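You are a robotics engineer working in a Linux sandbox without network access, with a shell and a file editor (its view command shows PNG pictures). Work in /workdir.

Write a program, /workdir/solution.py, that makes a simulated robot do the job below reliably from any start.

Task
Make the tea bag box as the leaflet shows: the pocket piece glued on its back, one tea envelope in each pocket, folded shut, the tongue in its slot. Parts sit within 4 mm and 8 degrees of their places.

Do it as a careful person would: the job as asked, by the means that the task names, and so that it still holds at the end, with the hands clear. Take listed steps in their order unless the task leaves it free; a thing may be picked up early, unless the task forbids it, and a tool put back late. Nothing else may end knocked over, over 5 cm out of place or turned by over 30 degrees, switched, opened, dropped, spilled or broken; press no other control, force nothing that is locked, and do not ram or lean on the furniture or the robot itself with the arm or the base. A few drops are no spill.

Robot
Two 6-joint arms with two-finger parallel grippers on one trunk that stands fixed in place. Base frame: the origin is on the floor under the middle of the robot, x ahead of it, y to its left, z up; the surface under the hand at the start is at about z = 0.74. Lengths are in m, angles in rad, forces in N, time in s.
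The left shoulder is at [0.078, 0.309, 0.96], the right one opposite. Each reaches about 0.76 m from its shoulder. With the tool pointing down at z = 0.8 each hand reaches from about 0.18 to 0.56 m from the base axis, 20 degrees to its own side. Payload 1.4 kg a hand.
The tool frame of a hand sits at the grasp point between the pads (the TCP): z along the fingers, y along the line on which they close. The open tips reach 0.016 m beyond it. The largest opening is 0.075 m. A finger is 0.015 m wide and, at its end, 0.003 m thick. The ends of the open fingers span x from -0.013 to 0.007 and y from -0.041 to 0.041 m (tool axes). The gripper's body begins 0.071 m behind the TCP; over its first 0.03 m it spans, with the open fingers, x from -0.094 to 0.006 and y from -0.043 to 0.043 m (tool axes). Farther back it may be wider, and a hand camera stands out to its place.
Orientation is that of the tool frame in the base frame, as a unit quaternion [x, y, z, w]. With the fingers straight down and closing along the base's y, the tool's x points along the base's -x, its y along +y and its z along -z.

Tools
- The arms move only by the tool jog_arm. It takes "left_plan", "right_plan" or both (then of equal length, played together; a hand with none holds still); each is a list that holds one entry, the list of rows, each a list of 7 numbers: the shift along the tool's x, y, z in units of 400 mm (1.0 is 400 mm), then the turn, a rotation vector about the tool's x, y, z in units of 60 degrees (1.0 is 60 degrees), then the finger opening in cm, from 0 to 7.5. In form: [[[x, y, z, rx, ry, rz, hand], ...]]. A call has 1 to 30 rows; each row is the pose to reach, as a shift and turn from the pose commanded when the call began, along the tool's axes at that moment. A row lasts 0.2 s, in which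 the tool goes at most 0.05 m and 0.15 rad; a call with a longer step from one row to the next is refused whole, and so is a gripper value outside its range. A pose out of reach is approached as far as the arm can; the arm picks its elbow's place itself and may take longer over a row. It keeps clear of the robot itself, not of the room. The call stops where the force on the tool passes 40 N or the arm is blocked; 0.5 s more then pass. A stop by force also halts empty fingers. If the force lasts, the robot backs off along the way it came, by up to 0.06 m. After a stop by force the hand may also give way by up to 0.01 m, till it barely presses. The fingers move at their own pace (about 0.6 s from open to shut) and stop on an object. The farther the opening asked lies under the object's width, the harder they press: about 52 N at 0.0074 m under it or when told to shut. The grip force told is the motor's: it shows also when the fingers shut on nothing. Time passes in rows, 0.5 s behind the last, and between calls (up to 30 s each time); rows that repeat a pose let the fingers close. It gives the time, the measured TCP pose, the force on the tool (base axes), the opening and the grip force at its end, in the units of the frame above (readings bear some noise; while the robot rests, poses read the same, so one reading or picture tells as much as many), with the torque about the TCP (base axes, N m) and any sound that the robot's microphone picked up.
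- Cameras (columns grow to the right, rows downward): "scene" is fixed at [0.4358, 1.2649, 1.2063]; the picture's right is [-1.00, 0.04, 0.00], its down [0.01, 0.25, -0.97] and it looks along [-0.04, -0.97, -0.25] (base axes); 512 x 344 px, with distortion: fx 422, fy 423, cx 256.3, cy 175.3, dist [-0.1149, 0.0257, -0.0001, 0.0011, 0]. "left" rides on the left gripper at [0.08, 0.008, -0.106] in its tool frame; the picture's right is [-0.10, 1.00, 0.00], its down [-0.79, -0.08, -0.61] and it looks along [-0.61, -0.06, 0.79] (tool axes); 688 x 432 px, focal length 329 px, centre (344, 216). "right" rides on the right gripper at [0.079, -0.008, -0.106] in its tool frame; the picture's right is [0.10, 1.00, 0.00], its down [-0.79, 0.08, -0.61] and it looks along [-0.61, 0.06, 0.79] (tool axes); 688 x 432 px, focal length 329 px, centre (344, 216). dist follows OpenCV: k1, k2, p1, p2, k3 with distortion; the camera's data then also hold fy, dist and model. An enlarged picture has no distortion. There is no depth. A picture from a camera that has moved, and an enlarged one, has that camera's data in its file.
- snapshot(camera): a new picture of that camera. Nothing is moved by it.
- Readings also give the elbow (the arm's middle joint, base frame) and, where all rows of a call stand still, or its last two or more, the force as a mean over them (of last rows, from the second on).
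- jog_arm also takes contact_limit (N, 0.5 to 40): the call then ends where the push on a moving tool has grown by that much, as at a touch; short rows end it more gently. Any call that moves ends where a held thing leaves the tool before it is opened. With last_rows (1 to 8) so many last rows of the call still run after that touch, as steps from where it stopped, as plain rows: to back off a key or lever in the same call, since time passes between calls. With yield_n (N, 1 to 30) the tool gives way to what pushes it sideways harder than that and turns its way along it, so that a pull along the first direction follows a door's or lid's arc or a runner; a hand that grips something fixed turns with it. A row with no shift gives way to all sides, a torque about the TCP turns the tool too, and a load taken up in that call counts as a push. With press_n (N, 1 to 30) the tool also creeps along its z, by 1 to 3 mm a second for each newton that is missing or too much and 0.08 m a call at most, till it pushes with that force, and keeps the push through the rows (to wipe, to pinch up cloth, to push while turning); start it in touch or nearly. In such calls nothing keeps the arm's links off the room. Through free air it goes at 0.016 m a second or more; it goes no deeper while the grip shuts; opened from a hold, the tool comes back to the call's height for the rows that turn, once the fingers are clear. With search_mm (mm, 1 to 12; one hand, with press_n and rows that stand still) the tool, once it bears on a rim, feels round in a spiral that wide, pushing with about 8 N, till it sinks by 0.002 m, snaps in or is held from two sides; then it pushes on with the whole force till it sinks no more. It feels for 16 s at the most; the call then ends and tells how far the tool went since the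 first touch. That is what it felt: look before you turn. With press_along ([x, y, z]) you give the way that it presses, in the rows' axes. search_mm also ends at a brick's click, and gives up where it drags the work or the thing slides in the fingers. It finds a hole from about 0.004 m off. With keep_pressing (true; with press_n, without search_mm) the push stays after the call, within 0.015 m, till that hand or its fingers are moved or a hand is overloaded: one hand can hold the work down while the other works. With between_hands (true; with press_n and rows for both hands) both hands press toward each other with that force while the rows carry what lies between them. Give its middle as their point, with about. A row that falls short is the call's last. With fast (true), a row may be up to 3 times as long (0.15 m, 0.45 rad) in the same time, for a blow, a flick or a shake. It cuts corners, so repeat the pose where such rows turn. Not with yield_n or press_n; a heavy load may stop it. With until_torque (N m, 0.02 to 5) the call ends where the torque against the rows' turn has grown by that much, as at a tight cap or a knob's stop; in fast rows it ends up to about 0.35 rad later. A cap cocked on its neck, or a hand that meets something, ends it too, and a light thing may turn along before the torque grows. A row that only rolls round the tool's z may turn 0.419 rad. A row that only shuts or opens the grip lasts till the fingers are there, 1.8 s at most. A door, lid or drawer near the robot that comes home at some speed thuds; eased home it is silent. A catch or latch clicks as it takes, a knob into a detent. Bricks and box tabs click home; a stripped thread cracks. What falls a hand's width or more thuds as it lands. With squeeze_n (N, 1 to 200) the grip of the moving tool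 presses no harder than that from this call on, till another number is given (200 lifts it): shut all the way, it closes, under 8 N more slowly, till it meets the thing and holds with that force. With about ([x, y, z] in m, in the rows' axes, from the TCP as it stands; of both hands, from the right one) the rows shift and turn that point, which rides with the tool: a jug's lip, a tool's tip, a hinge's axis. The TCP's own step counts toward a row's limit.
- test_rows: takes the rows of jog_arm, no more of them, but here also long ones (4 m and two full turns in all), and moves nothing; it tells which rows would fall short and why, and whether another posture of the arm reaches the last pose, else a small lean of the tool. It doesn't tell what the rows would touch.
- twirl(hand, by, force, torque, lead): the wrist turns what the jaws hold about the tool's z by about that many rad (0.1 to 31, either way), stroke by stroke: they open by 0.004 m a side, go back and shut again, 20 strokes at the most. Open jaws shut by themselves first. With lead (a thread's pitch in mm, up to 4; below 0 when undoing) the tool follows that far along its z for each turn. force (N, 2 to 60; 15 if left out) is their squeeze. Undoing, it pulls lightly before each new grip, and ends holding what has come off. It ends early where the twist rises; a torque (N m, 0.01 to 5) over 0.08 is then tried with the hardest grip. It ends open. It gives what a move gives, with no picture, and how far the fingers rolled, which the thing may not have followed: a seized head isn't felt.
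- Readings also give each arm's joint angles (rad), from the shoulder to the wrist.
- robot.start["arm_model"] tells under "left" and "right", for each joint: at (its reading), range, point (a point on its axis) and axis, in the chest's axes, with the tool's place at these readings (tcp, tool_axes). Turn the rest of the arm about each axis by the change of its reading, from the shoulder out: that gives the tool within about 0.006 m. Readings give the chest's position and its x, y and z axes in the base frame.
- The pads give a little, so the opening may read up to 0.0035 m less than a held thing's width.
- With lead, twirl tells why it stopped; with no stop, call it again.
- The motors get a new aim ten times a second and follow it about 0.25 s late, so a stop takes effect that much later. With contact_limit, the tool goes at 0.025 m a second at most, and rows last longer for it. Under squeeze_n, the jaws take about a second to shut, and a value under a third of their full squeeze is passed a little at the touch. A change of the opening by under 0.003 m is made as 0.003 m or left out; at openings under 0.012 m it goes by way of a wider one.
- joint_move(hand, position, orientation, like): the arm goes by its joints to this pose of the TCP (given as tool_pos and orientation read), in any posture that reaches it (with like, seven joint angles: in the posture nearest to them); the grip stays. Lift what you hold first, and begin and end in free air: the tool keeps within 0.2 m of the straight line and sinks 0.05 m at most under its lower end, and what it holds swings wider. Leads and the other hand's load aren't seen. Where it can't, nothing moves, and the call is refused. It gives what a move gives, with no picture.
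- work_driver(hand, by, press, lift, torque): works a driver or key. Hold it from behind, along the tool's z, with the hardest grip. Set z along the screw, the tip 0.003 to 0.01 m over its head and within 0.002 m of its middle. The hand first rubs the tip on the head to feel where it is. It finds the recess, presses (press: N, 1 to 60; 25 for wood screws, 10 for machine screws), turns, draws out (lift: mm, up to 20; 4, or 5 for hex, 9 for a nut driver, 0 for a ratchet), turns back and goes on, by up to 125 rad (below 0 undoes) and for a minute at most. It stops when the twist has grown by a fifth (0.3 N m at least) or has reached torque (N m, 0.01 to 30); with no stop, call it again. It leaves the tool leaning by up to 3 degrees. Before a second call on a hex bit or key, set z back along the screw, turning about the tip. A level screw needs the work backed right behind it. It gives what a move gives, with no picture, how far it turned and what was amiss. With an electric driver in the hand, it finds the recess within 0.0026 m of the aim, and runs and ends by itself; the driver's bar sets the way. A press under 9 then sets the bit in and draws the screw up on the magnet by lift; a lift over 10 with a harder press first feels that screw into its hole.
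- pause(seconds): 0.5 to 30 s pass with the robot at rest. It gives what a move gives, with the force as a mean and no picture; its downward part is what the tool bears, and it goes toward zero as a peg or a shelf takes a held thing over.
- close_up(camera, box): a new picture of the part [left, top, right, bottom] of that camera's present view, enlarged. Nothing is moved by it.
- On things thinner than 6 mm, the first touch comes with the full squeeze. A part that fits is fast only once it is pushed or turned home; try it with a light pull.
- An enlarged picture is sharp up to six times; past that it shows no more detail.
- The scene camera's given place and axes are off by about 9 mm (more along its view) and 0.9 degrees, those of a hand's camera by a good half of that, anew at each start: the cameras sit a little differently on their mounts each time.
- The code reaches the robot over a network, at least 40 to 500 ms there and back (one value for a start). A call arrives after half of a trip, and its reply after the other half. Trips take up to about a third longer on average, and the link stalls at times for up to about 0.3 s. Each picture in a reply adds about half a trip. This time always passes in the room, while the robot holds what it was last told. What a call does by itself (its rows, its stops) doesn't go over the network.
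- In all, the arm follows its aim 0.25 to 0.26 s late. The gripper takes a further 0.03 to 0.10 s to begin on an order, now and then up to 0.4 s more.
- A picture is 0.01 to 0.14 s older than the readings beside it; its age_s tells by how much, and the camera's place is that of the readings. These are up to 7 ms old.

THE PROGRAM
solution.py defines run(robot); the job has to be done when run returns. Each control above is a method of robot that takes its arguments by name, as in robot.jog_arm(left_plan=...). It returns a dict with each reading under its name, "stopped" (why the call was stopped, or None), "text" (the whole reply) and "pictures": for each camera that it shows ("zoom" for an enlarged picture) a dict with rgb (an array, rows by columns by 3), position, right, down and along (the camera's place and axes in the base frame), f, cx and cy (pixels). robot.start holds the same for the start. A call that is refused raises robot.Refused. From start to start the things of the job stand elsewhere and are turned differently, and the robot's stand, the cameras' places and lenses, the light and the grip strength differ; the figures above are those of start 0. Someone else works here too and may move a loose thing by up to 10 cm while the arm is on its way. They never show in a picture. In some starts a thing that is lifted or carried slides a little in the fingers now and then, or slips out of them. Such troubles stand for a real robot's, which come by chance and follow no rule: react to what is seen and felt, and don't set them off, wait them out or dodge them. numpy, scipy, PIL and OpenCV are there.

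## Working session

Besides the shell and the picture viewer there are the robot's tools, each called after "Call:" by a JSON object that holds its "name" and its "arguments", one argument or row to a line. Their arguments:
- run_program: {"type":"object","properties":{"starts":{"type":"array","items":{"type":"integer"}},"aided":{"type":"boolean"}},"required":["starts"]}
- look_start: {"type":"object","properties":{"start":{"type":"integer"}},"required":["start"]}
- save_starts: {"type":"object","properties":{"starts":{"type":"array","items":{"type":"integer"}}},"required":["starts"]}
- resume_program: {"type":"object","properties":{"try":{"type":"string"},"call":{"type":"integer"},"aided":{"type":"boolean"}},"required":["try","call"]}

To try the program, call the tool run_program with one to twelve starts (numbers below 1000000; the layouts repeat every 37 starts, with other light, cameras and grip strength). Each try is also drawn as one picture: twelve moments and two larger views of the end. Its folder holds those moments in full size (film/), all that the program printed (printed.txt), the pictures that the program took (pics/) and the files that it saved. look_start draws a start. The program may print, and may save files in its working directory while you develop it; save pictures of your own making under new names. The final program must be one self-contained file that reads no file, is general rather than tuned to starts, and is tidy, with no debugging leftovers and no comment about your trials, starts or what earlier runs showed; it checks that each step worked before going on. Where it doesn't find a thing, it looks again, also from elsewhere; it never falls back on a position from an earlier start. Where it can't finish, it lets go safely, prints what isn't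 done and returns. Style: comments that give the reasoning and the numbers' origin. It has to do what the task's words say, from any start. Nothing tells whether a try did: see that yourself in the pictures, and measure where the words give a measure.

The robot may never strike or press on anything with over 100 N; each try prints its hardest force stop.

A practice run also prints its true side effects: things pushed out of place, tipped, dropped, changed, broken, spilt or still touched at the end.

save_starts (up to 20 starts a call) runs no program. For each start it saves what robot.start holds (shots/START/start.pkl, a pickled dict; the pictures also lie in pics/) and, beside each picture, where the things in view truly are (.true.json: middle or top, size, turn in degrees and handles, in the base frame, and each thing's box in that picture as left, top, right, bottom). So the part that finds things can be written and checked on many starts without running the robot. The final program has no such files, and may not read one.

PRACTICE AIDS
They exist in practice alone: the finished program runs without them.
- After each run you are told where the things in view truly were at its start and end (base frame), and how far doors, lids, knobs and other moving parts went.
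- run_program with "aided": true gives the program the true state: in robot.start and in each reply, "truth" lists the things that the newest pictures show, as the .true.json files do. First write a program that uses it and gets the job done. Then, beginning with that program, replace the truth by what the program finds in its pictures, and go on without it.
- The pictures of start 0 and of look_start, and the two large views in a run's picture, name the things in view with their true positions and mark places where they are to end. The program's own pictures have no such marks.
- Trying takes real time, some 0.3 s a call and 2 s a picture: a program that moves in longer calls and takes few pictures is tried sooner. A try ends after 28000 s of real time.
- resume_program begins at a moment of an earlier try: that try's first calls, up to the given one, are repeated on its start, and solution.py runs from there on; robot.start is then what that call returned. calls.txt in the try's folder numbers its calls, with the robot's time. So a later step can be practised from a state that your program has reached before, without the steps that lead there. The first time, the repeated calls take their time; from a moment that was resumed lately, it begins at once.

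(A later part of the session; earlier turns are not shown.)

```bash
cd /workdir && cat src/l_job.py && cat src/g_handle.py
```

```text
# ------------------------------------------------------------------------------------------------
# The job. Each step starts from what is known of the things, so after some trouble the hands back off,
# the things are looked for anew, and the step is simply taken again.
# ------------------------------------------------------------------------------------------------
class Job(Folder):
    def steps(self):
        """What each step does, the things that it needs, and the step."""
        return [("find the things", [], self.survey),
                ("lay the pocket piece ready", ["box", "piece"], self.lay_piece),
                ("spread the glue", ["box", "bottle"], self.glue),
                ("set the pocket piece on the back", ["box", "piece"], self.place_piece),
                *((f"put the {name} envelope in", ["box", name], lambda name=name: self.fill(name)) for name in ORDER),
                ("slide the envelopes home", ["box"], self.seat_envelopes),
                ("fold the box shut", ["box"], self.shut)]

    def back_off(self):
        """Forget what has slipped out, and take both hands up and away from what they were at."""
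        for arm in self.arms.values():
            arm.rest()
            for name in [name for name, (hand, _) in self.held.items() if hand == arm.hand]:
                if not arm.gripping:
                    del self.held[name]
                    arm.load = np.zeros((0, 3))
            if not len(arm.load) and arm.opening > 0:
                arm.fingers(7.5)
            arm.goal, arm.trim = arm.pose, np.zeros(6)
            ways = [arm.goal.shifted(Z * 0.04), arm.goal @ back(0.04)]
            for away in ways if len(arm.load) else ways[::-1]:
                if arm.goal.p[2] < 0.9 and arm.room(away) > 0:
                    arm.go(away, step=0.008)
                    break

    def recover(self, names):
        self.back_off()
        self.angles[:TONGUE] = np.minimum(self.angles[:TONGUE], SPRUNG)
        if "box" in self.held:
            arm, pose = self.arms[self.held["box"][0]], self.arms[self.held["box"][0]].pose @ self.held["box"][1]
            places = sorted(self.places(), key=lambda p: np.linalg.norm(p.minus(pose) * (1, 1, 1, 0, 0, 0.1)))
            pose = first_good(places, lambda p: self.room.ease(arm, [self.tool_for("box", p)], ("table",)), "set the box down")
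            self.carry_box(pose)
            self.set_down(pose)
        free = [arm for arm in self.arms.values() if not len(arm.load)]
        for arm in free:
            self.park(arm)
        self.find([name for name in names if name not in self.held], free)
        for arm in free:
            self.park(arm)

    def finish(self):
        """Whatever is still held is lowered until it rests and let go, and both hands are taken clear."""
        def release(name):
            arm = self.arms[self.held[name][0]]
            height = (arm.pose @ arm.load)[:, 2].min() - TABLE
            arm.go(arm.goal.shifted(Z * -height), step=0.005, contact_limit=6)
            self.let_go(name, None)

        for action, *arguments in [(self.back_off,), *((release, name) for name in self.held), (self.park, self.left), (self.park, self.right)]:
            with contextlib.suppress(Trouble, self.robot.Refused, KeyError):
                action(*arguments)

    def work(self, first=0):
        steps = self.steps()
        for k, (what, needs, step) in list(enumerate(steps))[first:]:
            for attempt in range(5):
                try:
                    if attempt:
                        self.recover(needs)
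                    step()
                    note("DONE", what, tr("box", "piece", "envelope", "glue")); ck(self, f"s{k + 1}")  # DEV
                    break
                except (Trouble, self.robot.Refused) as trouble:
                    note("TROUBLE", what, trouble, tr(*HING, "piece", "envelope", "glue"), traceback.format_exc().split("\n")[-6:-2])  # DEV
                    print(f"Trying to {what}: {trouble}.")
                    if k == 8 and attempt: return  # DEV
            else:
                print("Not done: " + "; ".join(what for what, _, _ in steps[k:]) + ".")
                break
        else:
            print("The box is made.")
        self.finish()


DEBUG = False; TOPVIEW = True  # DEV


# ------------------------------------------------------------------------------------------------
# Taking, carrying and laying down. A grip is the tool's pose in the thing's frame.
# ------------------------------------------------------------------------------------------------
# For each thing: its parts with their colours, the squeeze (N; light, since card buckles) and the opening that it gives.
HANDLING = {"piece": ([(PIECE, "card")], 8, 0.0676), "box": ([(BOX, "card")], 8, 0.0676),
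            "bottle": ([(BOTTLE, "pale"), (NOZZLE, "green"), (BAND, "green")], 28, 0.0288),
            **{colour: ([(ENVELOPE, colour)], 5, 0.0556) for colour in ORDER}}
PAD_STIFFNESS = 52 / 0.0074     # N for each metre that the opening is asked under a thing's width
SUPPORTS = ("glue board", "holder", "rack", "bars -90", "bars 0", "bars 90")        # what things stand on or in


def grip_at(part, point, yaw, pitch):
    """The pose with these angles at which a part of the tool (TOE, say) is at a point."""
    R = pointing(yaw, pitch)
    return Pose(point - R @ part, R)


def back(distance):
    return Pose(Z * -distance)


def hinged(point, degrees):
    """A turn about the y axis through a point; positive takes what lies beyond it in +x down."""
    R = about(Y, degrees)
    return Pose(point - R @ point, R)


def dotted(points):
    """Points all over the block round a thing, for telling whether it is clear of other things."""
    low, high = points.min(0), points.max(0)
    axes = [np.linspace(a, b, int((b - a) / 0.03) + 2) for a, b in zip(low, high)]
    return np.stack(np.meshgrid(*axes), -1).reshape(-1, 3)


class Hands(Bench):
    def __init__(self, robot):
        super().__init__(robot)
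        self.held = {}      # the name of each thing in a hand: (the hand, its pose in the tool's frame)
        self.pictured = {}  # and the picture in which that was measured

    def clear_of(self, points, without):
        return self.room.gap(np.c_[points, np.zeros(len(points))], ("table", *without))

    def grip_ease(self, arm, name, pose, grip):
        tool, near = pose @ grip, () if pose.R[2, 2] > 0.7 and name != "bottle" else SUPPORTS
        return self.room.ease(arm, [tool, tool @ back(0.06), tool.shifted(Z * 0.04)], (name, "table", *near), 0.075)

    def approach(self, arm, name, grips, gap):
        """Bring the open hand up to a thing, looking on the way, since it may have been moved. The hand
        stops short by gap of the first of the grips that is within easy reach. Returns that grip."""
        arm.opening = 7.5
        for _ in range(4):
            grip = first_good(grips, lambda g: self.grip_ease(arm, name, self.where[name], g), f"take the {name}")
            self.room.travel(arm, self.where[name] @ grip @ back(0.06))
            if self.sight(self.look(arm), name) < 0.01:
                break
        else:
            raise Trouble(f"the {name} does not keep its place")
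        for _ in range(4):
            arm.creep(self.where[name] @ grip @ back(gap), step=0.02)
            arm.settle()
            if self.sight(self.look(arm), name) > 0.015:
                raise Trouble(f"the {name} has been moved")
            miss = arm.pose.inv() @ self.where[name] @ grip @ back(gap)
            if abs(miss.p[1]) < 0.001 and np.linalg.norm(miss.p) < 0.003:
                break
        return grip

    def lies_flat(self, name):
        return self.where[name].R[2, 2] > 0.7

    def take(self, arm, name, grips):
        """Take a thing by one of these grips and lift it clear."""
        if name in ORDER and self.lies_flat(name):
            # It is only 5 mm thick, so the open fingers feel for the table on either side of it.
            grip = self.approach(arm, name, grips, 0.02)
            arm.creep((self.where[name] @ grip).shifted(Z * 0.004), step=0.008)
            arm.settle()
            if not arm.press(2, 0.012):
                raise Trouble("the fingers have not met the table")
            note("  table at", (arm.pose @ TOE)[2] / MM, arm.force)  # DEV
            arm.go(arm.goal.shifted(Z * -0.001))
        else:
            grip = self.approach(arm, name, grips, 0.035)
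            arm.creep(self.where[name] @ grip, step=0.011)
        self.close_on(arm, name)
        arm.go(arm.goal.shifted(Z * 0.03), step=0.009)

    def close_on(self, arm, name):
        """The limit on the squeeze is passed at the touch, enough to dent card. So the opening that is asked for
        is itself only as narrow as gives 5 N more than the limit."""
        _, squeeze, width = HANDLING[name]
        arm.fingers(100 * (width - (squeeze + 5) / PAD_STIFFNESS), squeeze_n=squeeze)
        note("  shut on", name, arm.width, arm.squeeze, arm.force)  # DEV
        if not arm.gripping or abs(arm.width - width) > 0.004:
            raise Trouble(f"the fingers have missed the {name}")
        held = arm.pose.inv() @ self.where[name]
        self.held[name] = (arm.hand, held.shifted(-Y * held.p[1]))      # the fingers have centred it
        self.put(name, None)
        self.pictured.pop(name, None)
        arm.load = held @ dotted(self.whole(name))

    def marks(self, name):
        return [(shape, BOX.folded(self.angles) if shape is BOX else shape.points, colour) for shape, colour in HANDLING[name][0]]

    def whole(self, name):
        return np.concatenate([points for _, points, _ in self.marks(name)])

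    def has_slid(self, name, view):
        """Whether a held thing sits otherwise than when it was last measured."""
        hand, held = self.held[name]
        arm, (shape, points, _) = self.arms[hand], self.marks(name)[0]
        if not arm.gripping:
            raise Trouble(f"the {name} has slipped out")
        return name not in self.pictured or not unmoved(self.pictured[name], view, view.silhouette(shape, held @ points, arm.mount()))

    def check_held(self, name, view=None):
        """Measure how a thing sits in the fingers now. Returns how far it has slid."""
        hand, before = self.held[name]
        arm, points = self.arms[hand], self.whole(name)
        view = view or self.look(arm)
        if not self.has_slid(name, view):
            return 0.0
        held, share = locate_held(view, self.marks(name), before)
        note("  held", name, share, held, held.minus(before)[:3] / MM, np.degrees(held.minus(before)[3:]))  # DEV
        if share < 0.4:
            raise Trouble(f"the {name} is not to be made out in the hand")
        self.held[name], self.pictured[name], arm.load = (hand, held), view, held @ dotted(points)
        return np.linalg.norm(held @ points - before @ points, axis=1).max()

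    def past(self, view, name):
        """A picture with a held thing left out."""
        for shape, points, _ in self.marks(name):
            view = view.without(shape, self.held[name][1] @ points, view.arm.mount())
        return view

    def look_past(self, name, other):
        """One picture for both a held thing and what it is brought to. Returns how far either was off."""
        view = self.look(self.arms[self.held[name][0]])
        slid = self.check_held(name, view)
        return max(slid, self.sight(self.past(view, name), other))

    def tool_for(self, name, pose):
        """The tool's pose that puts the held thing at a pose."""
        return pose @ self.held[name][1].inv()

    def let_go(self, name, pose, rise=0.06):
        """Open, note the thing at this pose and draw the hand back along its fingers."""
        arm = self.arms[self.held.pop(name)[0]]
        arm.fingers(7.5)
        arm.load = np.zeros((0, 3))
        self.put(name, pose)
        for away in (arm.goal @ back(rise), arm.goal.shifted(Z * rise), arm.goal @ back(rise / 2)):
            if arm.room(away) > 0:
                arm.go(away, step=0.012)
                break

    def lay_down(self, name, aim, taker, next_grips):
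        """Lay a held thing on its back, on a free spot near aim where the taker can take it again by
        one of next_grips. If it was taken upright, the wrist can seldom turn the whole right angle, so
        the thing is set aslant on its lower edge and pressed flat, turning between the pads."""
        hand, held = self.held[name]
        arm, points = self.arms[hand], self.whole(name)
        edge, footprint = np.array([points[:, 0].max(), 0, points[:, 2].min()]), dotted(points)
        pads = TIP - Z * 0.009

        def way(flat, tilt):
            """The tool keeps its angle while the pads go down in an arc; they stop above the table."""
            start = self.tool_for(name, flat @ hinged(edge, tilt))
            arc = [start.shifted(self.tool_for(name, flat @ hinged(edge, t)) @ pads - start @ pads)
                   for t in np.linspace(tilt, 0, 4)]
            return [p.shifted(Z * max(0, TABLE + 0.002 - (p @ np.array([TOE, HEEL]))[:, 2].min())) for p in arc]

        def ease(option):
            flat, tilt = option
            poses = way(flat, tilt)
            least = self.room.ease(arm, [poses[-1], poses[0], poses[0].shifted(Z * 0.03), poses[-1] @ back(0.05)], ("table",), 0.075)
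            return least if least < 0.15 else min(least, max(self.grip_ease(taker, name, flat, grip) for grip in next_grips))

        spots = [Pose((x, y, TABLE - edge[2]), about(Z, yaw)) for x, y, yaw in
                 np.random.default_rng(0).uniform((0.24, aim[1] - 0.3, -180), (0.5, aim[1] + 0.3, 180), (2500, 3))]
        spots = [p for p in spots if self.clear_of(p @ footprint, ()) > 0.012]
        options = sorted(((p, tilt) for p in spots for tilt in (5, 10, 25, 40, 50, 58, 66)),
                         key=lambda o: np.linalg.norm(o[0].p[:2] - aim) + 0.003 * o[1])
        load, arm.load = arm.load, np.zeros((0, 3))
        try:
            flat, tilt = first_good(options, ease, f"lay the {name} down")
        finally:
            arm.load = load
        note("  lay", flat, tilt)  # DEV
        self.room.travel(arm, way(flat, tilt)[0].shifted(Z * 0.03))
        self.check_held(name)
        arm.go(*way(flat, tilt), step=0.006)
        self.let_go(name, flat)
        self.sight(self.look(arm), name)

    def lay_ready(self, name, aim, taker, next_grips, standing_grips, lying_grips):
        """See to it that a thing lies where the taker can take it by one of next_grips."""
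        def ease(arm, grips):
            return max(self.grip_ease(arm, name, self.where[name], grip) for grip in grips)

        if name not in self.held:
            if self.lies_flat(name) and ease(taker, next_grips) > 0.3:
                return
            grips = lying_grips if self.lies_flat(name) else standing_grips
            arm = taker if ease(taker, grips) > 0.15 else self.room.other(taker)
            self.park(self.room.other(arm))
            self.take(arm, name, grips)
        arm = self.arms[self.held[name][0]]
        self.lay_down(name, aim, taker, next_grips)
        if arm is not taker:
            self.park(arm)
```

```bash
cd /workdir && cat src/f_survey.py && cat src/e_room.py
```

```text
# ------------------------------------------------------------------------------------------------
# Finding the things, and calibrating the arms on the flat blank.
# ------------------------------------------------------------------------------------------------
UPRIGHT = about(Y, 90)          # x down, and z (the inside, or the label) level
BOARD_TOP = TABLE + 0.008
# How each thing can stand or lie: its shape and its pose, apart from its place and heading.
STANCES = {
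    "box": [(BLANK, Pose(Z * (TABLE + CARD * MM)))],
    "piece": [(PIECE, Pose(Z * (BOARD_TOP + 0.0445), UPRIGHT)), (PIECE, Pose(Z * TABLE))],
    "bottle": [(HOLSTERED, Pose(Z * (BOARD_TOP + 0.012)))],
    "hole": [(HOLE, Pose(Z * (BOARD_TOP + 0.012)))],
    **{colour: [(RACKED, Pose(Z * (BOARD_TOP + 0.034), UPRIGHT)), (ENVELOPE, Pose(Z * (TABLE + 0.0025)))]
       for colour in ORDER}}
COLOURS = {"box": "card", "piece": "card", "bottle": "pale", "hole": "dark", **{colour: colour for colour in ORDER}}


BLANK_ENDS = [np.array([(u, v, 0) for v in range(-30, 31, 10)]) * MM for u in (-116, FRONT_END)]
BLANK_MARKS = np.array([(u, v, 0) for u in (-116, 25, FRONT_END) for v in (-40, 40)]) * MM


def facing(point, R, distance):
    """The pose with these axes at which the hand's camera has the point at some distance, in the
    upper middle of its picture (22 degrees off the fingers' line), where the fingers hide nothing."""
    return Pose(point - R @ (vec(80, 0, -106) + distance * np.array([-0.375, 0, 0.927])), R)


class Bench:
    """The two arms, the room, and where each thing was last seen."""

    def __init__(self, robot):
        self.robot = robot
        self.arms = {hand: Arm(robot, hand) for hand in ("left", "right")}
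        self.left, self.right = self.arms["left"], self.arms["right"]
        self.room = Room(self.arms)
        self.where = {}
        self.angles = FLAT.copy()       # the creases' angles, degrees
        self.glued = False

    def stance(self, name, pose):
        """The shape that a thing shows in a pose, and the pose set exactly upright or flat."""
        shape, stance = max(STANCES[name], key=lambda entry: entry[1].R[2] @ pose.R[2])
        return shape, Pose((*pose.p[:2], stance.p[2]), about(Z, heading(pose.R[:, 1]) - 90) @ stance.R)

    def model(self, name, pose):
        """The shape that a thing shows in a pose, and its points."""
        if name == "box":
            shape = BOX if self.glued else BLANK
            return shape, shape.folded(self.angles)
        shape = self.stance(name, pose)[0]
        return shape, shape.points

    def put(self, name, pose):
        """Note where a thing is; None if it is in a hand or has become part of the box."""
        if name in ORDER and pose is not None and pose.R[0, 2] > 0.5:
            pose = pose @ Pose(R=about(X, 180))         # in the rack, the labels face the robot
        self.where[name] = pose
        self.room.blocks.pop(name, None)
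        if pose is not None:
            self.room.blocks[name] = block(pose, self.model(name, pose)[1])

    def screened(self, view):
        """A view with the other arm left out."""
        other = self.room.other(view.arm)
        corners = np.array([(x, y, z) for x in (-1, 1) for y in (-1, 1) for z in (-1, 1)]) * 0.85
        for ball in other.balls(other.q)[0]:
            view.hide(ball[:3] + corners * ball[3])
        near = np.sign((other.pose.inv() @ view.camera.p)[1])
        for side in (near,) if len(other.load) else (1, -1):      # the far finger is behind what the hand holds
            view.hide(other.pose @ finger_points(side, other.width), None, 4)
        return view

    def look(self, arm):
        return self.screened(arm.look())

    def enlarge(self, view, points, camera=None):
        """A close-up of some points of a view, at most six times enlarged."""
        size, pixels = np.array(view.hidden.shape[::-1]), view.pixels(points, camera)
        half = size / 2 * np.clip(np.max((np.ptp(pixels, axis=0) + 16) / size), 1 / 6, 1)
        middle = np.clip((pixels.min(0) + pixels.max(0)) / 2, half, size - half)
        reply = self.robot.close_up(camera=view.arm.hand, box=[int(n) for n in np.r_[middle - half, middle + half]])
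        return self.screened(View(view.arm, reply["pictures"]["zoom"], view))

    def park(self, arm):
        """Up and to the arm's own side, with the fingers down."""
        self.room.travel(arm, Pose((0.27, np.sign(arm.chain.base[1]) * 0.33, 0.98), pointing(0, 10)))

    def plausible(self, name, p):
        """Whether a thing can be at p. At first the glue board is on the blank's left and the rack on
        its right; later nothing is behind the leaflet's foot, whose drawings would pass for parts."""
        if "far side" in self.room.blocks:
            return 0.15 < p[0] < self.room.blocks["far side"][0].p[0] - self.room.blocks["far side"][1][0] - 0.04 and abs(p[1]) < 0.6
        if name == "box" or "box" not in self.where:
            return name == "box" and 0.2 < p[0] < 0.65 and abs(p[1]) < 0.28
        dx, dy = (p - self.where["box"].p)[:2]
        if name == "bottle":
            return "piece" in self.where and 0.06 < np.linalg.norm((p - self.where["piece"].p)[:2]) < 0.25 and -0.1 < dx < 0.2 and 0.14 < dy < 0.42
        return abs(dx) < 0.2 and 0.13 < (dy if name == "piece" else -dy) < 0.42

    def spot(self, view, name, stances=None):
        """(score, pose) of the best match for a thing anywhere in a picture; the score is 0 if none."""
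        colour, best = COLOURS[name], (0.0, None)
        mask = view.mask(colour)
        if name == "box" or name in ORDER:             # white labels and the flap's white lining
            mask |= view.mask("white") & cv2.dilate(mask, np.ones((15, 15), np.uint8))
        for _, stance in stances or STANCES[name]:
            shape, points = self.model(name, stance)
            turns = [0] if name in ("bottle", "hole") else range(0, 180 if name in ORDER else 360, 10)
            tried = []
            for overlap, pose in search(view, shape, points, mask, [stance], turns, lambda p: self.plausible(name, p)):
                if overlap < 0.4 or len(tried) == 4:
                    break
                if any(np.linalg.norm(pose.minus(p) * (20, 20, 20, 1, 1, 1)) < 0.6 for p in tried):
                    continue
                tried.append(pose)
                pose, share = locate([view], shape, colour, pose, ROUGHLY_ON_TABLE, points=points)
                if name != "box" or self.right_way_round(view, pose):
                    score = share * min(1, overlap / 0.7) * min(1, 0.2 + view.shown(pose @ points))
                    best = max(best, (score, pose), key=lambda entry: entry[0])
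        return best

    def right_way_round(self, view, pose):
        """The blank's two ends look much alike in outline, but the flap's inside is mostly white."""
        lining = np.array([(u, v, 0) for u in range(-110, -90, 2) for v in range(-30, 31, 2)]) * MM
        lining = pose @ panel_frames(self.angles)[FLAP + 1] @ lining
        white = sample(view.mask("white"), view.pixels(lining), 0).mean()
        return white > 0.2 * max(view.shown(lining), 0.4) or (self.glued and view.shown(lining) < 0.4)

    def survey_poses(self, arm):
        """Views of the whole table from high up, the likeliest first."""
        side = np.sign(arm.chain.base[1])
        return [Pose((x, side * y, z), pointing(side * yaw, pitch)) for x, y, z, yaw, pitch in (
            (0.28, 0.17, 0.98, 0, 0), (0.34, 0.27, 1.0, 0, 10), (0.25, 0.26, 1.0, -40, -5),
            (0.36, 0.15, 1.0, 35, 5), (0.4, 0.2, 1.02, -20, 20))]

    def find(self, names, arms, untouched=False):
        """Look over the table until each of the named things has been seen well."""
        best = {name: (0.0, None) for name in names}
        for k in range(5):
            for arm in arms:
                if all(score > 0.7 for score, _ in best.values()):
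                    break
                try:
                    self.room.travel(arm, self.survey_poses(arm)[k])
                except Trouble:
                    continue
                view = self.look(arm)
                for name in names:
                    if best[name][0] > 0.85:
                        continue
                    best[name] = max(best[name], self.spot(view, name, STANCES[name][:1] if untouched else None), key=lambda entry: entry[0])
                    note("  spot", arm.hand, name, *best[name])  # DEV
                    if best[name][0] > 0.45:
                        self.put(name, best[name][1])
        for name, (score, _) in best.items():
            if score <= 0.45:
                raise Trouble(f"the {name} is not to be seen")

    def sight(self, view, name):
        """Bring a thing's pose up to date from a picture; returns how far it was from where it was thought."""
        before = self.where[name]
        shape, points = self.model(name, before)
        pose, share = locate([view], shape, COLOURS[name], self.stance(name, before)[1], points=points)
        if np.linalg.norm(pose.p - before.p) < 0.008 and share > 0.5:
            # It has not been moved, so what this picture leaves open is to stay as it was.
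            pose, share = max((pose, share - 0.1), locate([view], shape, COLOURS[name], self.stance(name, before)[1], UNMOVED, points=points),
                              key=lambda entry: entry[1])
        elif share < 0.7:
            score, found = self.spot(view, name)
            if score > max(share, 0.5):
                shape, points = self.model(name, found)
                pose, share = locate([view], shape, COLOURS[name], self.stance(name, found)[1], points=points)
        note("  sight", name, share, pose, pose.minus(before)[:3] / MM)  # DEV
        if share < 0.5:
            raise Trouble(f"the {name} is not where it was")
        self.put(name, pose)
        return np.linalg.norm(self.where[name] @ points - before @ points, axis=1).mean()

    def close_look(self, arm, name):
        """A picture of a thing from close by."""
        points = self.where[name] @ self.model(name, self.where[name])[1]
        middle, beside = (points.min(0) + points.max(0)) / 2, self.room.other(arm).bulk()
        ahead = heading(middle - arm.chain.base)
        poses = [facing(middle, pointing(ahead + yaw, pitch), distance)
                 for distance in (0.24, 0.28) for yaw in (0, -30, 30, -60, 60) for pitch in (10, 25, 40)]
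        self.room.travel(arm, first_good(poses, lambda p: self.room.ease(arm, [p], beside=beside) / 1.5, f"look at the {name}"))
        return self.look(arm)

    def survey(self):
        """Raise the hands, find the blank, calibrate on it, and then find everything else."""
        for arm in self.arms.values():
            arm.opening = 7.5
            arm.go(arm.pose.shifted(Z * np.clip(0.95 - arm.pose.p[2], 0.001, 0.15)))
        self.find(["box"], [self.left, self.right])
        # Until they have been seen, the things on the boards are given all the space they can be in.
        x, y, _ = self.where["box"].p
        self.room.blocks.update({"left side": block(Pose(), [(0.2, y + 0.11, 0.7), (1.0, 0.8, 0.87)]),
                                 "right side": block(Pose(), [(0.2, y - 0.11, 0.7), (1.0, -0.8, 0.82)]),
                                 "middle": block(Pose(), [(0.2, -0.8, 0.7), (1.0, 0.8, 0.76)]),
                                 "leaflet": block(Pose((x + 0.17, y, TABLE), about(Y, 25)), [(0, -0.4, 0), (0.3, 0.4, 0.3)])})
        self.calibrate()
        self.find(["piece"], [self.left], True)
        # The bottle is pale and hard to pick out from afar: it is looked at where it should be, behind the piece.
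        self.put("bottle", Pose((*(self.where["piece"] @ vec(0, 0, -124.6))[:2], BOARD_TOP + 0.012)))
        self.sight(self.close_look(self.left, "bottle"), "bottle")
        self.find(ORDER, [self.right], True)
        del self.room.blocks["right side"], self.room.blocks["middle"]
        self.note_boards()

    def note_boards(self):
        """The boards (300 x 120 mm) lie under their things. The leaflet's stand (420 mm wide, leaning
        back) and the tea things are behind and beside them; all of that space is left alone."""
        where, blocks = self.where, self.room.blocks
        bottle, far, near = where["bottle"].p, where["green"].p, where["yellow"].p
        glue = Pose((*bottle[:2], TABLE), about(Z, heading(bottle - where["piece"] @ vec(0, 0, 18))))
        rack = Pose((*(far + near)[:2] / 2, TABLE), about(Z, heading(far - near)))
        blocks["holder"] = block(glue, [vec(-22, -22, 0), vec(22, 22, 50)])
        glue = glue @ Pose(vec(-85, 0, 0))
        blocks["glue board"], blocks["rack"] = block(glue, BOARD.points), block(rack, BOARD.points)
        for u in (-90, 0, 90):
            blocks[f"bars {u}"] = block(rack, [vec(u - 10, -36, 0), vec(u + 10, 36, 26)])
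        x, y = (glue.p + rack.p)[:2] / 2
        blocks["leaflet"] = block(Pose((x + 0.17, y - 0.07, TABLE), about(Y, 25)), [(0, -0.25, 0), (0.3, 0.25, 0.3)])
        blocks["far side"] = block(Pose(), [(x + 0.23, -0.7, 0.7), (1.0, 0.8, 0.9)])
        blocks["left side"] = block(Pose(), [(0.2, glue.p[1] + 0.13, 0.7), (1.0, 0.8, 0.80)])

    def views_of_blank(self, arm, count):
        """[(view, the pixels of the blank's marks)], in postures that differ as much as they can. Both ends of
        the blank have to show, and the first view leaves the widest margin round it."""
        other, view, found, taken = self.room.other(arm), self.look(arm), [], []
        for k in range(count + 4):
            if k < 2:
                blank, margin = self.where["box"], 18 if k else 45
                corners = blank @ (np.array([(u, v, 0) for u in (-124 - margin, 173 + margin)
                                             for v in (-40 - margin, 0, 40 + margin)]) * MM)
                poses = [facing(blank @ vec(u, v, 0), pointing(yaw, pitch, roll), distance) for u, v, yaw, pitch, roll, distance
                         in np.random.default_rng(0).uniform((-50, -40, -150, -45, -50, 0.19), (100, 40, 150, 50, 50, 0.35), (2500, 6))]
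                # From behind x = 0.18 the plate under the arms would be in the way.
                poses = [p for p in poses if (p @ arm.mount()).p[0] > 0.18 and arm.room(p) > 0.15]
                shown = np.array([view.shown(corners, p @ arm.mount()) for p in poses])
                poses = [(s, p) for s, p in zip(shown, poses)
                         if s > 0.6 and self.room.ease(arm, [p], beside=other.bulk()) > 1.5]
                if not poses:
                    raise Trouble(f"the {arm.hand} hand has no room to look at the blank")
                shown, joints = np.array([s for s, _ in poses]), np.array([arm.joints_for(p) for _, p in poses])
            if taken:
                apart = np.linalg.norm((joints[:, None] - taken) * (2, 1.5, 1.5, 1, 1, 0.5), axis=2).min(1)
                choice = np.argmax(apart * shown ** 3)
            else:
                choice = np.argmax(shown - 0.2 * np.array([p.R[2, 2] for _, p in poses]))
            taken.append(joints[choice])
            self.room.travel(arm, poses[choice][1])
            view = self.look(arm)
            score, pose = self.spot(view, "box")
            if score > 0.5:
                pose, share = locate([view], BLANK, "card", pose, (0.02, 0.02, 0.02, 0.05, 0.05, 0.1))
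                if k == 0:
                    self.put("box", self.stance("box", pose)[1])
                if share > 0.8 and min(view.shown(pose @ end) for end in BLANK_ENDS) > 0.4:
                    found.append((view, view.pixels(pose @ BLANK_MARKS)))
            note("  view", arm.hand, len(poses), shown[choice], score, pose, len(found))  # DEV
            if len(found) == count:
                break
        if len(found) < count - 3:
            raise Trouble("the blank is not where it was seen")
        return found

    def fit_errors(self, seen):
        """Fit both arms' errors and the blank's place to the blank's corners in many pictures, and to
        the fingertips, which show how the cameras sit on the hands."""
        blank, n = self.where["box"], len(ERROR_SPREAD)
        part = {self.left: slice(0, n), self.right: slice(n, 2 * n)}
        tips = [(views[0], fingertips(views)) for views in ([view for view, _ in seen if view.arm is arm] for arm in part)]
        spread = np.r_[ERROR_SPREAD, ERROR_SPREAD, 0.03, 0.03, 0.1]

        def blank_at(x):
            return Pose((*(blank.p[:2] + x[-3:-1]), TABLE + CARD * MM), about(Z, blank.yaw + np.degrees(x[-1])))

        def misses(x):
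            """In units of their scatter: 1 px for the corners, since the joints have play."""
            result = [view.pixels(blank_at(x) @ BLANK_MARKS, view.arm.camera(view.q, x[part[view.arm]])) - pixels
                      for view, pixels in seen]
            for view, pixels in tips:
                a, b = view.pixels([apex(-1, view.opening), apex(1, view.opening)], view.arm.mount(x[part[view.arm]])) - pixels
                result.append(np.r_[(a + b) / 0.3, (a - b) / 0.5])
            return result

        x = np.zeros(len(spread))
        for loss in ("linear", "soft_l1"):
            x = spread * least_squares(lambda s: np.concatenate([m.ravel() for m in misses(s * spread)] + [s]),
                                       x / spread, loss=loss, f_scale=2, max_nfev=6).x
        scatter = [np.sqrt(np.mean(m ** 2)) for m in misses(x)[:len(seen)]]
        note("calibrated", blank_at(x), np.percentile(scatter, (50, 80, 100)), *misses(x)[len(seen):])  # DEV
        if np.percentile(scatter, 85) > 3:
            raise Trouble("the pictures of the blank do not agree")
        for arm in part:
            arm.error = x[part[arm]]
            arm.goal = arm.tool(arm.command - arm.trim)
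            note("  ", arm.hand, np.degrees(arm.error[:6]), arm.error[6:11] / MM, arm.error[11:14] / MM, np.degrees(arm.error[14:17]), arm.error[17:] / MM)  # DEV
        self.put("box", blank_at(x))

    def calibrate(self):
        seen = []
        for arm in (self.right, self.left):
            self.park(self.room.other(arm))
            seen += self.views_of_blank(arm, 12)
        self.fit_errors(seen)


# ------------------------------------------------------------------------------------------------
# The room. The robot does not keep clear of it by itself, so each thing is kept as a block.
# ------------------------------------------------------------------------------------------------
def block(pose, points):
    """The block round some points of a frame: (pose of its middle, half sizes)."""
    low, high = np.min(points, 0), np.max(points, 0)
    return pose @ Pose((low + high) / 2), (high - low) / 2


def first_good(options, ease, what):
    """The first option with an ease of 1, or else the best."""
    best = (0.15, None)
    for option in options:
        best = max(best, (ease(option), option), key=lambda entry: entry[0])
        if best[0] >= 1:
            break
    note("  ease", what, best[0])  # DEV
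    if best[1] is None:
        raise Trouble(f"no room to {what}")
    return best[1]


def apart(balls, others):
    """The distances between two sets of balls (x, y, z, radius)."""
    return np.linalg.norm(balls[:, None, :3] - others[:, :3], axis=2) - others[:, 3] - balls[:, 3:]


class Room:
    def __init__(self, arms):
        self.arms = arms
        # The plate that the arms stand on, as the cameras show it.
        self.blocks = {"plate": block(Pose(), [(-0.3, -0.45, 0.7), (0.16, 0.45, 0.87)])}

    def gap(self, balls, without=(), beside=None):
        """The least distance from these balls to the table, the blocks and another set of balls."""
        gaps = [] if "table" in without else [balls[:, 2] - TABLE - balls[:, 3]]
        for name, (pose, half) in self.blocks.items():
            if name not in without:
                out = np.abs(pose.inv() @ balls[:, :3]) - half
                gaps.append(np.linalg.norm(np.maximum(out, 0), axis=1) + np.minimum(out.max(1), 0) - balls[:, 3])
        return min(np.min(gaps), np.inf if beside is None else apart(balls, beside).min())

    def other(self, arm):
        return self.arms["left" if arm.hand == "right" else "right"]

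    def ease(self, arm, poses, near=(), opening=None, beside=None):
        """How comfortably the arm takes all these poses: 1 stands for 0.1 rad left in every joint
        and 15 mm round the hand, and below 0 a pose is out of reach or touches something. The
        fingers and their load may come close to the things named in near. If the box is among them, it is
        left out altogether, so that places to which it is yet to be taken can be rated."""
        least = np.inf
        for pose in poses:
            least = min(least, arm.room(pose) / 0.1)
            if least <= 0:
                return least
        for pose in poses:
            body, fingers = arm.balls(arm.joints_for(pose), opening)
            least = min(least, self.gap(body, {"box"} & set(near), beside) / 0.015, self.gap(fingers, near, beside) / 0.015)
            if least <= 0:
                break
        return least

    def way(self, arm, pose):
        """Joint readings by which the arm gets to a pose. At either end it rises as far as it must to keep clear of
        the room, and swings outward to keep clear of the other arm: the robot may refuse to bring them within 60 mm."""
        beside, ends = self.other(arm).bulk(), (arm.joints_for(arm.goal), arm.joints_for(pose))
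        opening, outward = max(arm.width, arm.opening / 100), np.eye(6)[0] * np.sign(arm.chain.base[1]) * arm.chain.signs[0]

        def gaps(q):
            """20 mm is ample for both."""
            balls = np.concatenate(arm.balls(q, opening))
            return np.array([self.gap(balls), 0.02 + (apart(balls, beside).min() - 0.07) / 4])

        def raised(q, height):
            """Straight up, and as far back toward the arm's base as its reach asks for."""
            at = arm.tool(q)
            for back in (0, 0.03, 0.06, 0.1, 0.15, 0.2):
                above = at.shifted(Z * height + unit((arm.chain.base - at.p) * (1, 1, 0)) * back)
                if arm.room(above) > 0.02:
                    return arm.joints_for(above)
            return np.clip(q - np.array([0, 3, 0, 0, 0, 0]) * height, *arm.chain.limits.T)

        def exits(q):
            """(cost, stations) for the ways of leaving an end."""
            for height in (0, 0.03, 0.07, 0.12, 0.18):
                stations = [q, raised(q, height)] if height else [q]
                yield height, stations
                yield height + 0.1, stations + [stations[-1] + 0.35 * outward]

        wanted, best = np.minimum(0.02, np.minimum(*map(gaps, ends)) - (0.002, 0.0005)), (-np.inf, None)
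        for _, way in sorted(((a + b, out + home[::-1]) for a, out in exits(ends[0]) for b, home in exits(ends[1])), key=lambda entry: entry[0]):
            spare = np.inf
            for q in (a + (b - a) * s for a, b in zip(way, way[1:]) for s in np.linspace(0, 1, int(np.abs(b - a).max() / 0.06) + 3)):
                # Away from the ends a full 20 mm is asked for, since things may not be quite where they seem.
                away = min(np.linalg.norm(arm.chain.forward(q).p - arm.chain.forward(end).p) for end in ends)
                spare = min(spare, *(gaps(q) - np.minimum(0.02, wanted + (max(0, away - 0.02) / 4, 0))))
                if spare < best[0] + 0.001:
                    break
            else:
                best = (spare, way)
            if best[0] >= 0:
                break
        if best[0] < -0.012:
            raise Trouble(f"no clear way for the {arm.hand} hand")
        return best[1][1:]

    def give_way(self, arm):
        """Move 30 mm straight away from the other arm, but not downward."""
        own, other = arm.bulk(), self.other(arm).bulk()
        i, j = np.unravel_index(apart(own, other).argmin(), (len(own), len(other)))
        away = arm.goal.shifted(0.03 * unit(np.maximum((own[i] - other[j])[:3], (-1, -1, 0))))
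        return self.ease(arm, [away]) > 0 and arm.go(away)

    def travel(self, arm, pose, step=0.035):
        """Take the arm by its joints to a pose."""
        for _ in range(4):
            way, arm.trim = self.way(arm, pose), np.zeros(6)
            if arm.through(way, step):
                arm.goal = pose
                return
            if not (arm.refused and self.give_way(arm)):
                break
        raise Trouble(f"the {arm.hand} hand was stopped on its way")
```

```bash
cd /workdir && cat src/d_arm.py && cat src/i_box.py && cat t83.py && cat dev0.py
```

```text
# ------------------------------------------------------------------------------------------------
# The arms. The readings come from the motors, so the true pose is modelled: an offset in each joint,
# a shift and tilt of the arm's foot, a shift and turn of the camera on its mount, a shift of the hand.
# Bench.calibrate finds these numbers; all poses outside this class are true poses.
# ------------------------------------------------------------------------------------------------
class Trouble(Exception):
    """A step has not worked, or cannot be done as things stand."""


ERROR_SPREAD = np.r_[0.01, [0.04] * 5, [0.008] * 3, [0.015] * 2, [0.005] * 3, [0.008] * 3, 0.0015, 0.0015, 0.004]
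# The joints give under the hand's weight, by so many rad for each metre of its lever (measured).
GIVE = np.array([0, 0.017, 0.014, 0.08, 0.09, 0])
FRICTION = 2.5      # N; in free air the upward force reads up to so much, from the joints' friction
# Balls (x, y, z, radius in mm, tool frame) that cover the hand's body, its motor and its camera.
HAND_BALLS = np.array([(x, y, -82, 27) for x in (-70, -44, -16) for y in (-26, 26)]
                      + [(-44, 0, z, 36) for z in (-115, -145, -175)]
                      + [(80, 0, -106, 25), (50, 0, -116, 14), (20, 0, -124, 14)]) * MM

FINGER_BALLS = np.array([(x, 0.8 * r, z, r) for x, z, r in (
    (-3, 11, 4), (-3, -5, 8), (-22, -8, 8), (-5, -30, 12), (-42, -30, 12), (-5, -50, 14), (-75, -52, 14))]) * MM


class Arm:
    clicks = 0          # how many have been heard
    refused = False     # whether the robot cut the last move short to keep clear of itself

    def __init__(self, robot, hand):
        self.robot, self.hand, self.chain = robot, hand, Chain(robot.start, hand)
        self.error = np.zeros(len(ERROR_SPREAD))
        self.note(robot.start)
        picture = robot.start["pictures"][hand]
        axes = Rotation.from_matrix(np.transpose([picture["right"], picture["down"], picture["along"]])).as_matrix()
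        self.given_mount = self.chain.forward(self.q).inv() @ Pose(picture["position"], axes)
        self.command = self.q           # the joint angles of the pose last commanded
        self.trim = np.zeros(6)         # what has to be commanded on top to arrive, in the joints
        self.goal = self.pose
        self.opening = 7.5 if self.width > 0.07 else 100 * self.width       # as commanded, cm
        self.load = np.zeros((0, 3))    # points of the held thing, in the tool's frame

    def note(self, reply):
        read = Pose(reply[self.hand + "_tool_pos"], Rotation.from_quat(reply[self.hand + "_orientation"]).as_matrix())
        self.q = self.chain.inverse(read)[0]
        self.width, self.squeeze = reply[self.hand + "_width"], reply[self.hand + "_gripper_force"]
        self.force = np.array(reply[self.hand + "_force"])

    def offsets(self, q, error):
        """True minus read joint angles."""
        tool, points, axes = self.chain.forward(q, True)
        lever = tool @ vec(-35, 0, -95) - points
        return error[:6] + GIVE * (lever[:, 0] * axes[:, 1] - lever[:, 1] * axes[:, 0])

    def foot(self, error):
        R = turn(np.r_[error[9:11], 0])
        return Pose(self.chain.base - R @ self.chain.base + error[6:9], R)

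    def tool(self, q, error=None):
        error = self.error if error is None else error
        return self.foot(error) @ self.chain.forward(q + self.offsets(q, error)) @ Pose(error[17:])

    def mount(self, error=None):
        return self.given_mount.nudged((self.error if error is None else error)[11:17])

    def camera(self, q, error=None):
        return self.tool(q, error) @ self.mount(error)

    @property
    def pose(self):
        return self.tool(self.q)

    @property
    def gripping(self):
        return self.squeeze > 1.5 and self.width > 0.002

    def joints_for(self, pose):
        """The readings at which the tool truly has this pose."""
        q, room = self.chain.inverse(self.foot(self.error).inv() @ pose @ Pose(-self.error[17:]))
        if room < -0.1 or self.room(pose) < -0.01:
            raise Trouble(f"the {self.hand} hand cannot reach {pose}")
        return q - self.offsets(q, self.error)

    def room(self, pose):
        """How far (rad) the pose is from the end of the arm's range, whichever way it is read."""
        q, room = self.chain.inverse(self.foot(self.error).inv() @ pose @ Pose(-self.error[17:]))
        q = q - self.error[:6]
        return min(room, np.min(q - self.chain.limits[:, 0]), np.min(self.chain.limits[:, 1] - q))

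    def balls(self, q, opening=None):
        """Balls (x, y, z, radius) at these joint angles: those of the hand's body and the forearm,
        and those of the fingers and their load."""
        tool, points, _ = self.chain.forward(q + self.error[:6], True)
        tool, points = self.foot(self.error) @ tool @ Pose(self.error[17:]), self.foot(self.error) @ points
        half = (self.width if opening is None else opening) / 2
        fingers = np.r_[FINGER_BALLS + (0, half, 0, 0), (FINGER_BALLS + (0, half, 0, 0)) * (1, -1, 1, 1),
                        np.c_[self.load, np.zeros(len(self.load))]]
        links = [(*points[4], 0.042), (*points[3], 0.045)] + [
            (*(points[3] + (points[2] - points[3]) * s), 0.036) for s in (0.25, 0.5, 0.75, 1)]
        return np.r_[np.c_[tool @ HAND_BALLS[:, :3], HAND_BALLS[:, 3]], links], np.c_[tool @ fingers[:, :3], fingers[:, 3]]

    def bulk(self):
        return np.concatenate(self.balls(self.q))

    def play(self, path, **options):
        """Command these joint angles, one a row. False if the call was stopped or fell short."""
        for first in range(0, len(path), 30):
            origin, part = self.chain.forward(self.command).inv(), path[first:first + 30]
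            steps = [origin @ self.chain.forward(q) for q in part]
            rows = [[*map(float, step.p / 0.4), *map(float, rotvec(step.R) / np.radians(60)), float(self.opening)]
                    for step in steps]
            reply = self.robot.jog_arm(**{self.hand + "_plan": [rows]}, **options)
            self.note(reply)
            self.clicks += "heard: click" in reply["text"]
            self.refused = "out of reach" in reply["text"]
            if reply["stopped"] or self.refused:
                self.command, self.goal = self.q, self.pose
                return False
            self.command = part[-1]
        return True

    def through(self, joints, step=0.03, **options):
        """Pass through these joint readings, in rows of at most step and 0.12 rad (the limit is 0.15)."""
        path, low, high = [self.command], self.chain.limits[:, 0] + 0.005, self.chain.limits[:, 1] - 0.005
        for q in joints:
            a, b = path[-1], np.clip(q + self.trim, low, high)
            poses = [self.chain.forward(a + (b - a) * s) for s in np.linspace(0, 1, 6)]
            moves = np.array([n.minus(p) for p, n in zip(poses, poses[1:])]) * 5
            rows = int(max(np.linalg.norm(moves[:, :3], axis=1).max() / step,
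                           np.linalg.norm(moves[:, 3:], axis=1).max() / 0.12)) + 1
            path += [a + (b - a) * (i + 1) / rows for i in range(rows)]
        self.goal = self.tool(joints[-1])
        return self.play(path[1:], **options)

    def go(self, *poses, step=0.02, **options):
        """Straight lines from the last goal through these poses. False if the call was stopped."""
        joints, at = [], self.goal
        for pose in poses:
            d = pose.minus(at)
            count = int(max(np.linalg.norm(d[:3]) / step, np.linalg.norm(d[3:]) / 0.1) * 1.05) + 1
            joints += [self.joints_for(at.nudged(d * (i + 1) / count)) for i in range(count)]
            at = pose
        done = self.through(joints, step * 1.5, **options)
        if done:
            self.goal = poses[-1]
        return done

    def settle(self, within=0.0005, tries=5):
        """The joints' friction leaves the tool off its goal: add what is missing to the command."""
        goal = self.goal
        for _ in range(tries):
            miss = goal.minus(self.pose)
            if np.linalg.norm(miss[:3]) < within and np.linalg.norm(miss[3:]) < within * 20:
                break
            self.trim = np.clip(self.trim + 0.8 * (self.joints_for(goal) - self.q), -0.025, 0.025)
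            if not self.go(goal):
                break

    def alight(self, pose):
        """Come down to a pose from 10 mm above it, with every joint on the move. The friction then leaves the
        tool off by much the same each time, so that a few repeats bring it to within some tenths of a mm."""
        q = self.joints_for(pose)
        above = self.joints_for(pose.shifted(Z * 0.01)) - q
        above = np.where(above > -0.003, np.maximum(above, 0.015), np.minimum(above, -0.015))
        self.play([q + self.trim + above * s for s in (0.5, 1, 1, 0.75, 0.5, 0.25, 0, 0)])
        self.rest()
        self.goal, self.trim = pose, np.clip(self.trim + 0.4 * (q - self.q), -0.025, 0.025)

    def creep(self, *poses, step=0.006):
        """Along straight lines in short calls, each of which makes up for the lag of the one before."""
        for pose in poses:
            start, d = self.goal, pose.minus(self.goal)
            count = int(max(np.linalg.norm(d[:3]) / step, np.linalg.norm(d[3:]) / (10 * step))) + 1
            for i in range(count):
                self.trim = np.clip(self.trim + 0.5 * (self.joints_for(self.goal) - self.q), -0.03, 0.03)
                if not self.go(start.nudged(d * (i + 1) / count), step=step / 2):
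                    raise Trouble(f"the {self.hand} hand was stopped")

    def press(self, force, reach):
        """Step down until the tool pushes with this force; False if nothing is met within reach.
        The push lasts until the next move."""
        start = self.pose.p[2]
        while self.force[2] < force + FRICTION and start - self.pose.p[2] < reach and start - self.goal.p[2] < reach + 0.02:
            self.go(self.goal.shifted(Z * -0.0015))
        self.goal = Pose((*self.goal.p[:2], self.pose.p[2]), self.goal.R)
        return self.force[2] >= force + FRICTION

    def fingers(self, cm, **options):
        """Set the opening and wait until the fingers have stopped."""
        self.opening = cm
        for _ in range(8):
            before = self.width
            self.play([self.command] * 2, **options)
            if abs(self.width - before) < 0.0003 if self.squeeze > 1.5 else abs(self.width - cm / 100) < 0.0012:
                break

    def rest(self):
        """The arm creeps on for a second or so after a move: wait until it stands."""
        for _ in range(6):
            before = self.q
            self.note(self.robot.pause(seconds=0.5))
            if np.abs(self.q - before).max() < 0.002:
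                break

    def look(self):
        """A picture; it is older than its readings, so the arm has to be at rest."""
        self.rest()
        return View(self, self.robot.snapshot(camera=self.hand)["pictures"][self.hand])


# ------------------------------------------------------------------------------------------------
# Carrying the box by its pocket piece. No finger gets under a wing that lies flat, so each wing is
# first raised a little by tipping the box over that wing's crease. A crease keeps about 0.55 of
# what it is bent beyond 10 degrees.
# ------------------------------------------------------------------------------------------------
def tipped(pose, crease, degrees):
    """The box tipped over one of the back panel's two creases, which stays 1 mm over the table."""
    u, way = CREASES[crease]
    return pose.shifted(Z * 0.001) @ hinged(vec(u, 0, -CARD), way * degrees)


class Carrier(Gluer):
    @property
    def middle(self):
        """The y halfway between the two boards."""
        return (self.room.blocks["glue board"][0].p[1] + self.room.blocks["rack"][0].p[1]) / 2

    def places(self, ease=lambda pose: 1.0, yaws=((-180, 180),)):
        """Poses in which the box lies clear of everything else and that have about the greatest ease, for
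        some ranges of its heading. Each round of the search draws new poses round the best ones so far."""
        rng, footprint, everything = np.random.default_rng(1), dotted(BOX.folded(self.angles)), []

        def rated(draw):
            pose = Pose((*draw[:2], TABLE + CARD * MM), about(Z, draw[2]))
            clear = self.clear_of(pose @ footprint, ("box",)) / 0.012
            return min(clear, ease(pose), 1.5) if clear > 0 else clear - 10, draw, pose

        for low, high in yaws:
            low, high = (0.24, self.middle - 0.14, low), (0.5, self.middle + 0.14, high)
            found = [rated(draw) for draw in rng.uniform(low, high, (400, 3))]
            for spread in (1, 0.6, 0.35, 0.2):
                best = [draw for _, draw, _ in sorted(found, key=lambda entry: -entry[0])[:8]]
                found += [rated(draw) for draw in np.clip(rng.normal(best * 8, np.array((0.03, 0.03, 15)) * spread), low, high)]
            everything += found
        everything.sort(key=lambda entry: -entry[0])
        note("  places", everything[0][0])  # DEV
        return [pose for value, _, pose in everything if value > max(0.15, 0.75 * min(everything[0][0], 1.3))]

    def holds(self, poses, among=None, least=0.7):
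        """The pairs (hand, number of the grip) with which the box can be held in all of these poses."""
        def ease(arm, grip):
            return min(self.room.ease(arm, [p @ grip for p in poses[1:]], ("box", "table"), 0.075), self.grip_ease(arm, "box", poses[0], grip))

        among = among or [(hand, k) for hand in self.arms for k in range(len(TOP_GRIPS))]
        return [(hand, k) for hand, k in among if ease(self.arms[hand], TOP_GRIPS[k]) > least]

    def take_box_to(self, ways, regrip=True):
        """Take the box and stand it at the first pose of the first of these ways (lists of poses)
        that a hand can follow; if need be, it is put down and taken anew. Returns that way."""
        now = self.holds([self.where["box"]], least=0.8) or self.holds([self.where["box"]], least=0.2)
        if not now:
            raise Trouble("the box is out of reach")
        way, holds = next(((w, h) for w in ways for h in [self.holds(w, now)] if h), (None, None))
        if way is None:
            later = list({hold for w in ways[:60] for hold in self.holds(w)})
            if not later or not regrip:
                raise Trouble("there is no place for the box")
            self.set_down(self.take_box_to([[p] for p in self.places() if self.holds([p], later, 1)], False)[0])
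            return self.take_box_to(ways, False)
        arm, grip = self.arms[holds[0][0]], TOP_GRIPS[holds[0][1]]
        note("  box", holds, way[0])  # DEV
        self.park(self.room.other(arm))
        self.take(arm, "box", [grip])
        self.carry_box(way[0])
        return way

    def carry_box(self, pose):
        arm = self.arms[self.held["box"][0]]
        self.room.travel(arm, self.tool_for("box", pose.shifted(Z * 0.02)), step=0.02)
        self.check_held("box")
        arm.creep(self.tool_for("box", pose.shifted(Z * 0.001)), step=0.01)

    def set_down(self, pose):
        arm = self.arms[self.held["box"][0]]
        self.let_go("box", pose)
        self.sight(self.look(arm), "box")

    def tip_box(self, pose, crease, degrees):
        arm = self.arms[self.held["box"][0]]
        path = [self.tool_for("box", tipped(pose, crease, a)) for a in np.linspace(0, degrees, 9)]
        arm.go(*path, step=0.008)
        note("  tipped", tr(*HING, "envelope"), arm.force)  # DEV
        self.robot.pause(seconds=2)
        arm.go(*path[::-1], step=0.008)
        self.angles[crease] = max(self.angles[crease], 0.55 * (degrees - 10))
        self.pictured.pop("box", None)

    def measure_creases(self, view, slack=5):
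        pose, angles, share = locate_box([view], self.where["box"], self.angles, UNMOVED, slack)
        note("  creases", share, pose, angles, tr(*HING))  # DEV
        if share < 0.5:
            raise Trouble("the box is not to be made out")
        self.angles = angles
        self.put("box", pose)
exec(open('/workdir/dev0.py').read())
ims=[]
for s in (3,5,6,8,9,16):
    r=f'083_start{s}'; job=job_at(r,'s1'); lg=pickle.load(open(rundir(r)+'/log.pkl','rb'))
    n1=[int(l.split()[0][1:]) for l in open(rundir(r)+'/out.txt') if 'calibrated' in l][0]
    V=views(r,[v['n'] for v in lg['views'] if v['n']<=n1]); xs=np.arange(.45,.1,-.002); ys=np.arange(.5,-.5,-.004)
    P=np.stack(np.meshgrid(xs,ys,indexing='ij'),-1); P=np.dstack([P,np.full(P.shape[:2],.74)]).reshape(-1,3); acc=[]
    for v in V.values():
        v.arm.error=job.arms[v.arm.hand].error; px=v.pixels(P); ok=sample(v.hidden,px,1)==0
        c=np.stack([sample(np.ascontiguousarray(v.rgb[...,k]),px,0) for k in range(3)],-1).astype(float); c[~ok]=np.nan; acc.append(c.reshape(len(xs),len(ys),3))
    im=np.nan_to_num(np.nanmedian(acc,0)).astype(np.uint8); im=cv2.resize(im,(400,175)); cv2.putText(im,str(s),(2,14),0,.5,(255,255,0)); ims.append(im)
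    print(s,(job.room.blocks['glue board'][0].p[0]+job.room.blocks['rack'][0].p[0])/2)
show(ims,3)
# offline helpers
import pickle,json,glob,sys,os
OFFLINE=1
for f in sorted(glob.glob('/workdir/src/[a-y]_*.py')): exec(compile(open(f).read(),f,'exec'),globals())
_cwd=os.getcwd(); os.chdir('/tmp'); exec(open('/workdir/devkit.py').read()); os.chdir(_cwd)
def note(*a): print(*[(' '.join(str(x).split()) if isinstance(x,np.ndarray) else round(float(x),4) if isinstance(x,(float,np.floating)) else x) for x in a])
class Fake:
    def __init__(s,st): s.start=st
def truth(s):
    T={}
    for f in glob.glob(f'/workdir/shots/{s}/pics/*.true.json'):
        d=json.load(open(f)); d=d['things'] if isinstance(d,dict) else d
        for t in d: T[t['name']+str(np.round(t['centre'][0],2)) if 'envelope' in t['name'] else t['name']]=t
    return T
def pic(f):
    c=json.load(open(f[:-4]+'.json')); c['rgb']=cv2.imread(f)[...,::-1].copy(); return c
def rundir(r): return glob.glob(f'/workdir/runs/{r}*')[0]
def views(r,only=None):
    "call number -> View, with the arm as it was then"
    d=rundir(r); lg=pickle.load(open(d+'/log.pkl','rb')); out={}
    files=sorted((f for f in glob.glob(d+'/pics/*.png') if f.endswith(('left.png','right.png','zoom.png')) and '/000_' not in f),key=lambda f:int(os.path.basename(f).split('_')[0]))
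    poss=np.array([json.load(open(f[:-4]+'.json'))['position'] for f in files]); k=0; last=None
    for v in lg['views']:
        d=np.linalg.norm(poss-v['pos'],axis=1); d[:k]+=1e-6; k=int(np.argmin(d)); f=files[k]; k+=1
        def make(v=v,f=f,whole=None):
            a=Arm.__new__(Arm); a.chain=Chain(lg['model'],v['hand']); vars(a).update(dec(v["arm"])); w=View(a,pic(f),whole); w.truth=v['truth']; w.file=f; return w
        if not v.get('zoom'): last=make
        if only and v['n'] not in only: continue
        out[v['n']]=make(whole=last() if v.get('zoom') else None)
    return out
def job_at(r,tag): return restore(globals().get('Job',Bench),None,pickle.load(open(rundir(r)+f'/ck_{tag}.pkl','rb')))
def draw(view,shape,points,img=None,col=(0,255,255)):
    img=view.rgb.copy() if img is None else img
    for p in view.outline(shape,points,view.camera)[2]: cv2.circle(img,tuple(np.round(p).astype(int)),0,col,-1)
    return img
def show(imgs,cols=2,scale=1):
    imgs=[cv2.resize(i,None,fx=scale,fy=scale,interpolation=cv2.INTER_AREA if scale<1 else cv2.INTER_CUBIC) for i in imgs]
    while len(imgs)%cols: imgs.append(imgs[0]*0)
    cv2.imwrite('/tmp/m.png',np.vstack([np.hstack(imgs[i:i+cols]) for i in range(0,len(imgs),cols)])[...,::-1])
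def fake(s):
    "a job whose things are where they truly are at start s"
    st=pickle.load(open(f'/workdir/shots/{s}/start.pkl','rb')); T=truth(s); job=Job(Fake(st))
    def P(t,z,R=np.eye(3),d=0): return Pose((*t['centre'][:2],z),about(Z,t['yaw']+d)@R)
    job.put('box',P(T['tea bag box'],.7415,d=-90))
    g=T['glue board']; G=P(g,.74,d=90); r=T['sachet board']; K=P(r,.74,d=90)
    job.put('piece',G@Pose(vec(-57.6+18,0,52.5),about(Z,180)@UPRIGHT)); job.put('bottle',Pose(G@vec(85,0,20)))
    for n,u in(('green',90),('purple',0),('yellow',-90)): job.put(n,K@Pose(vec(u,0,42),about(Z,180)@UPRIGHT))
    job.note_boards(); return job
```

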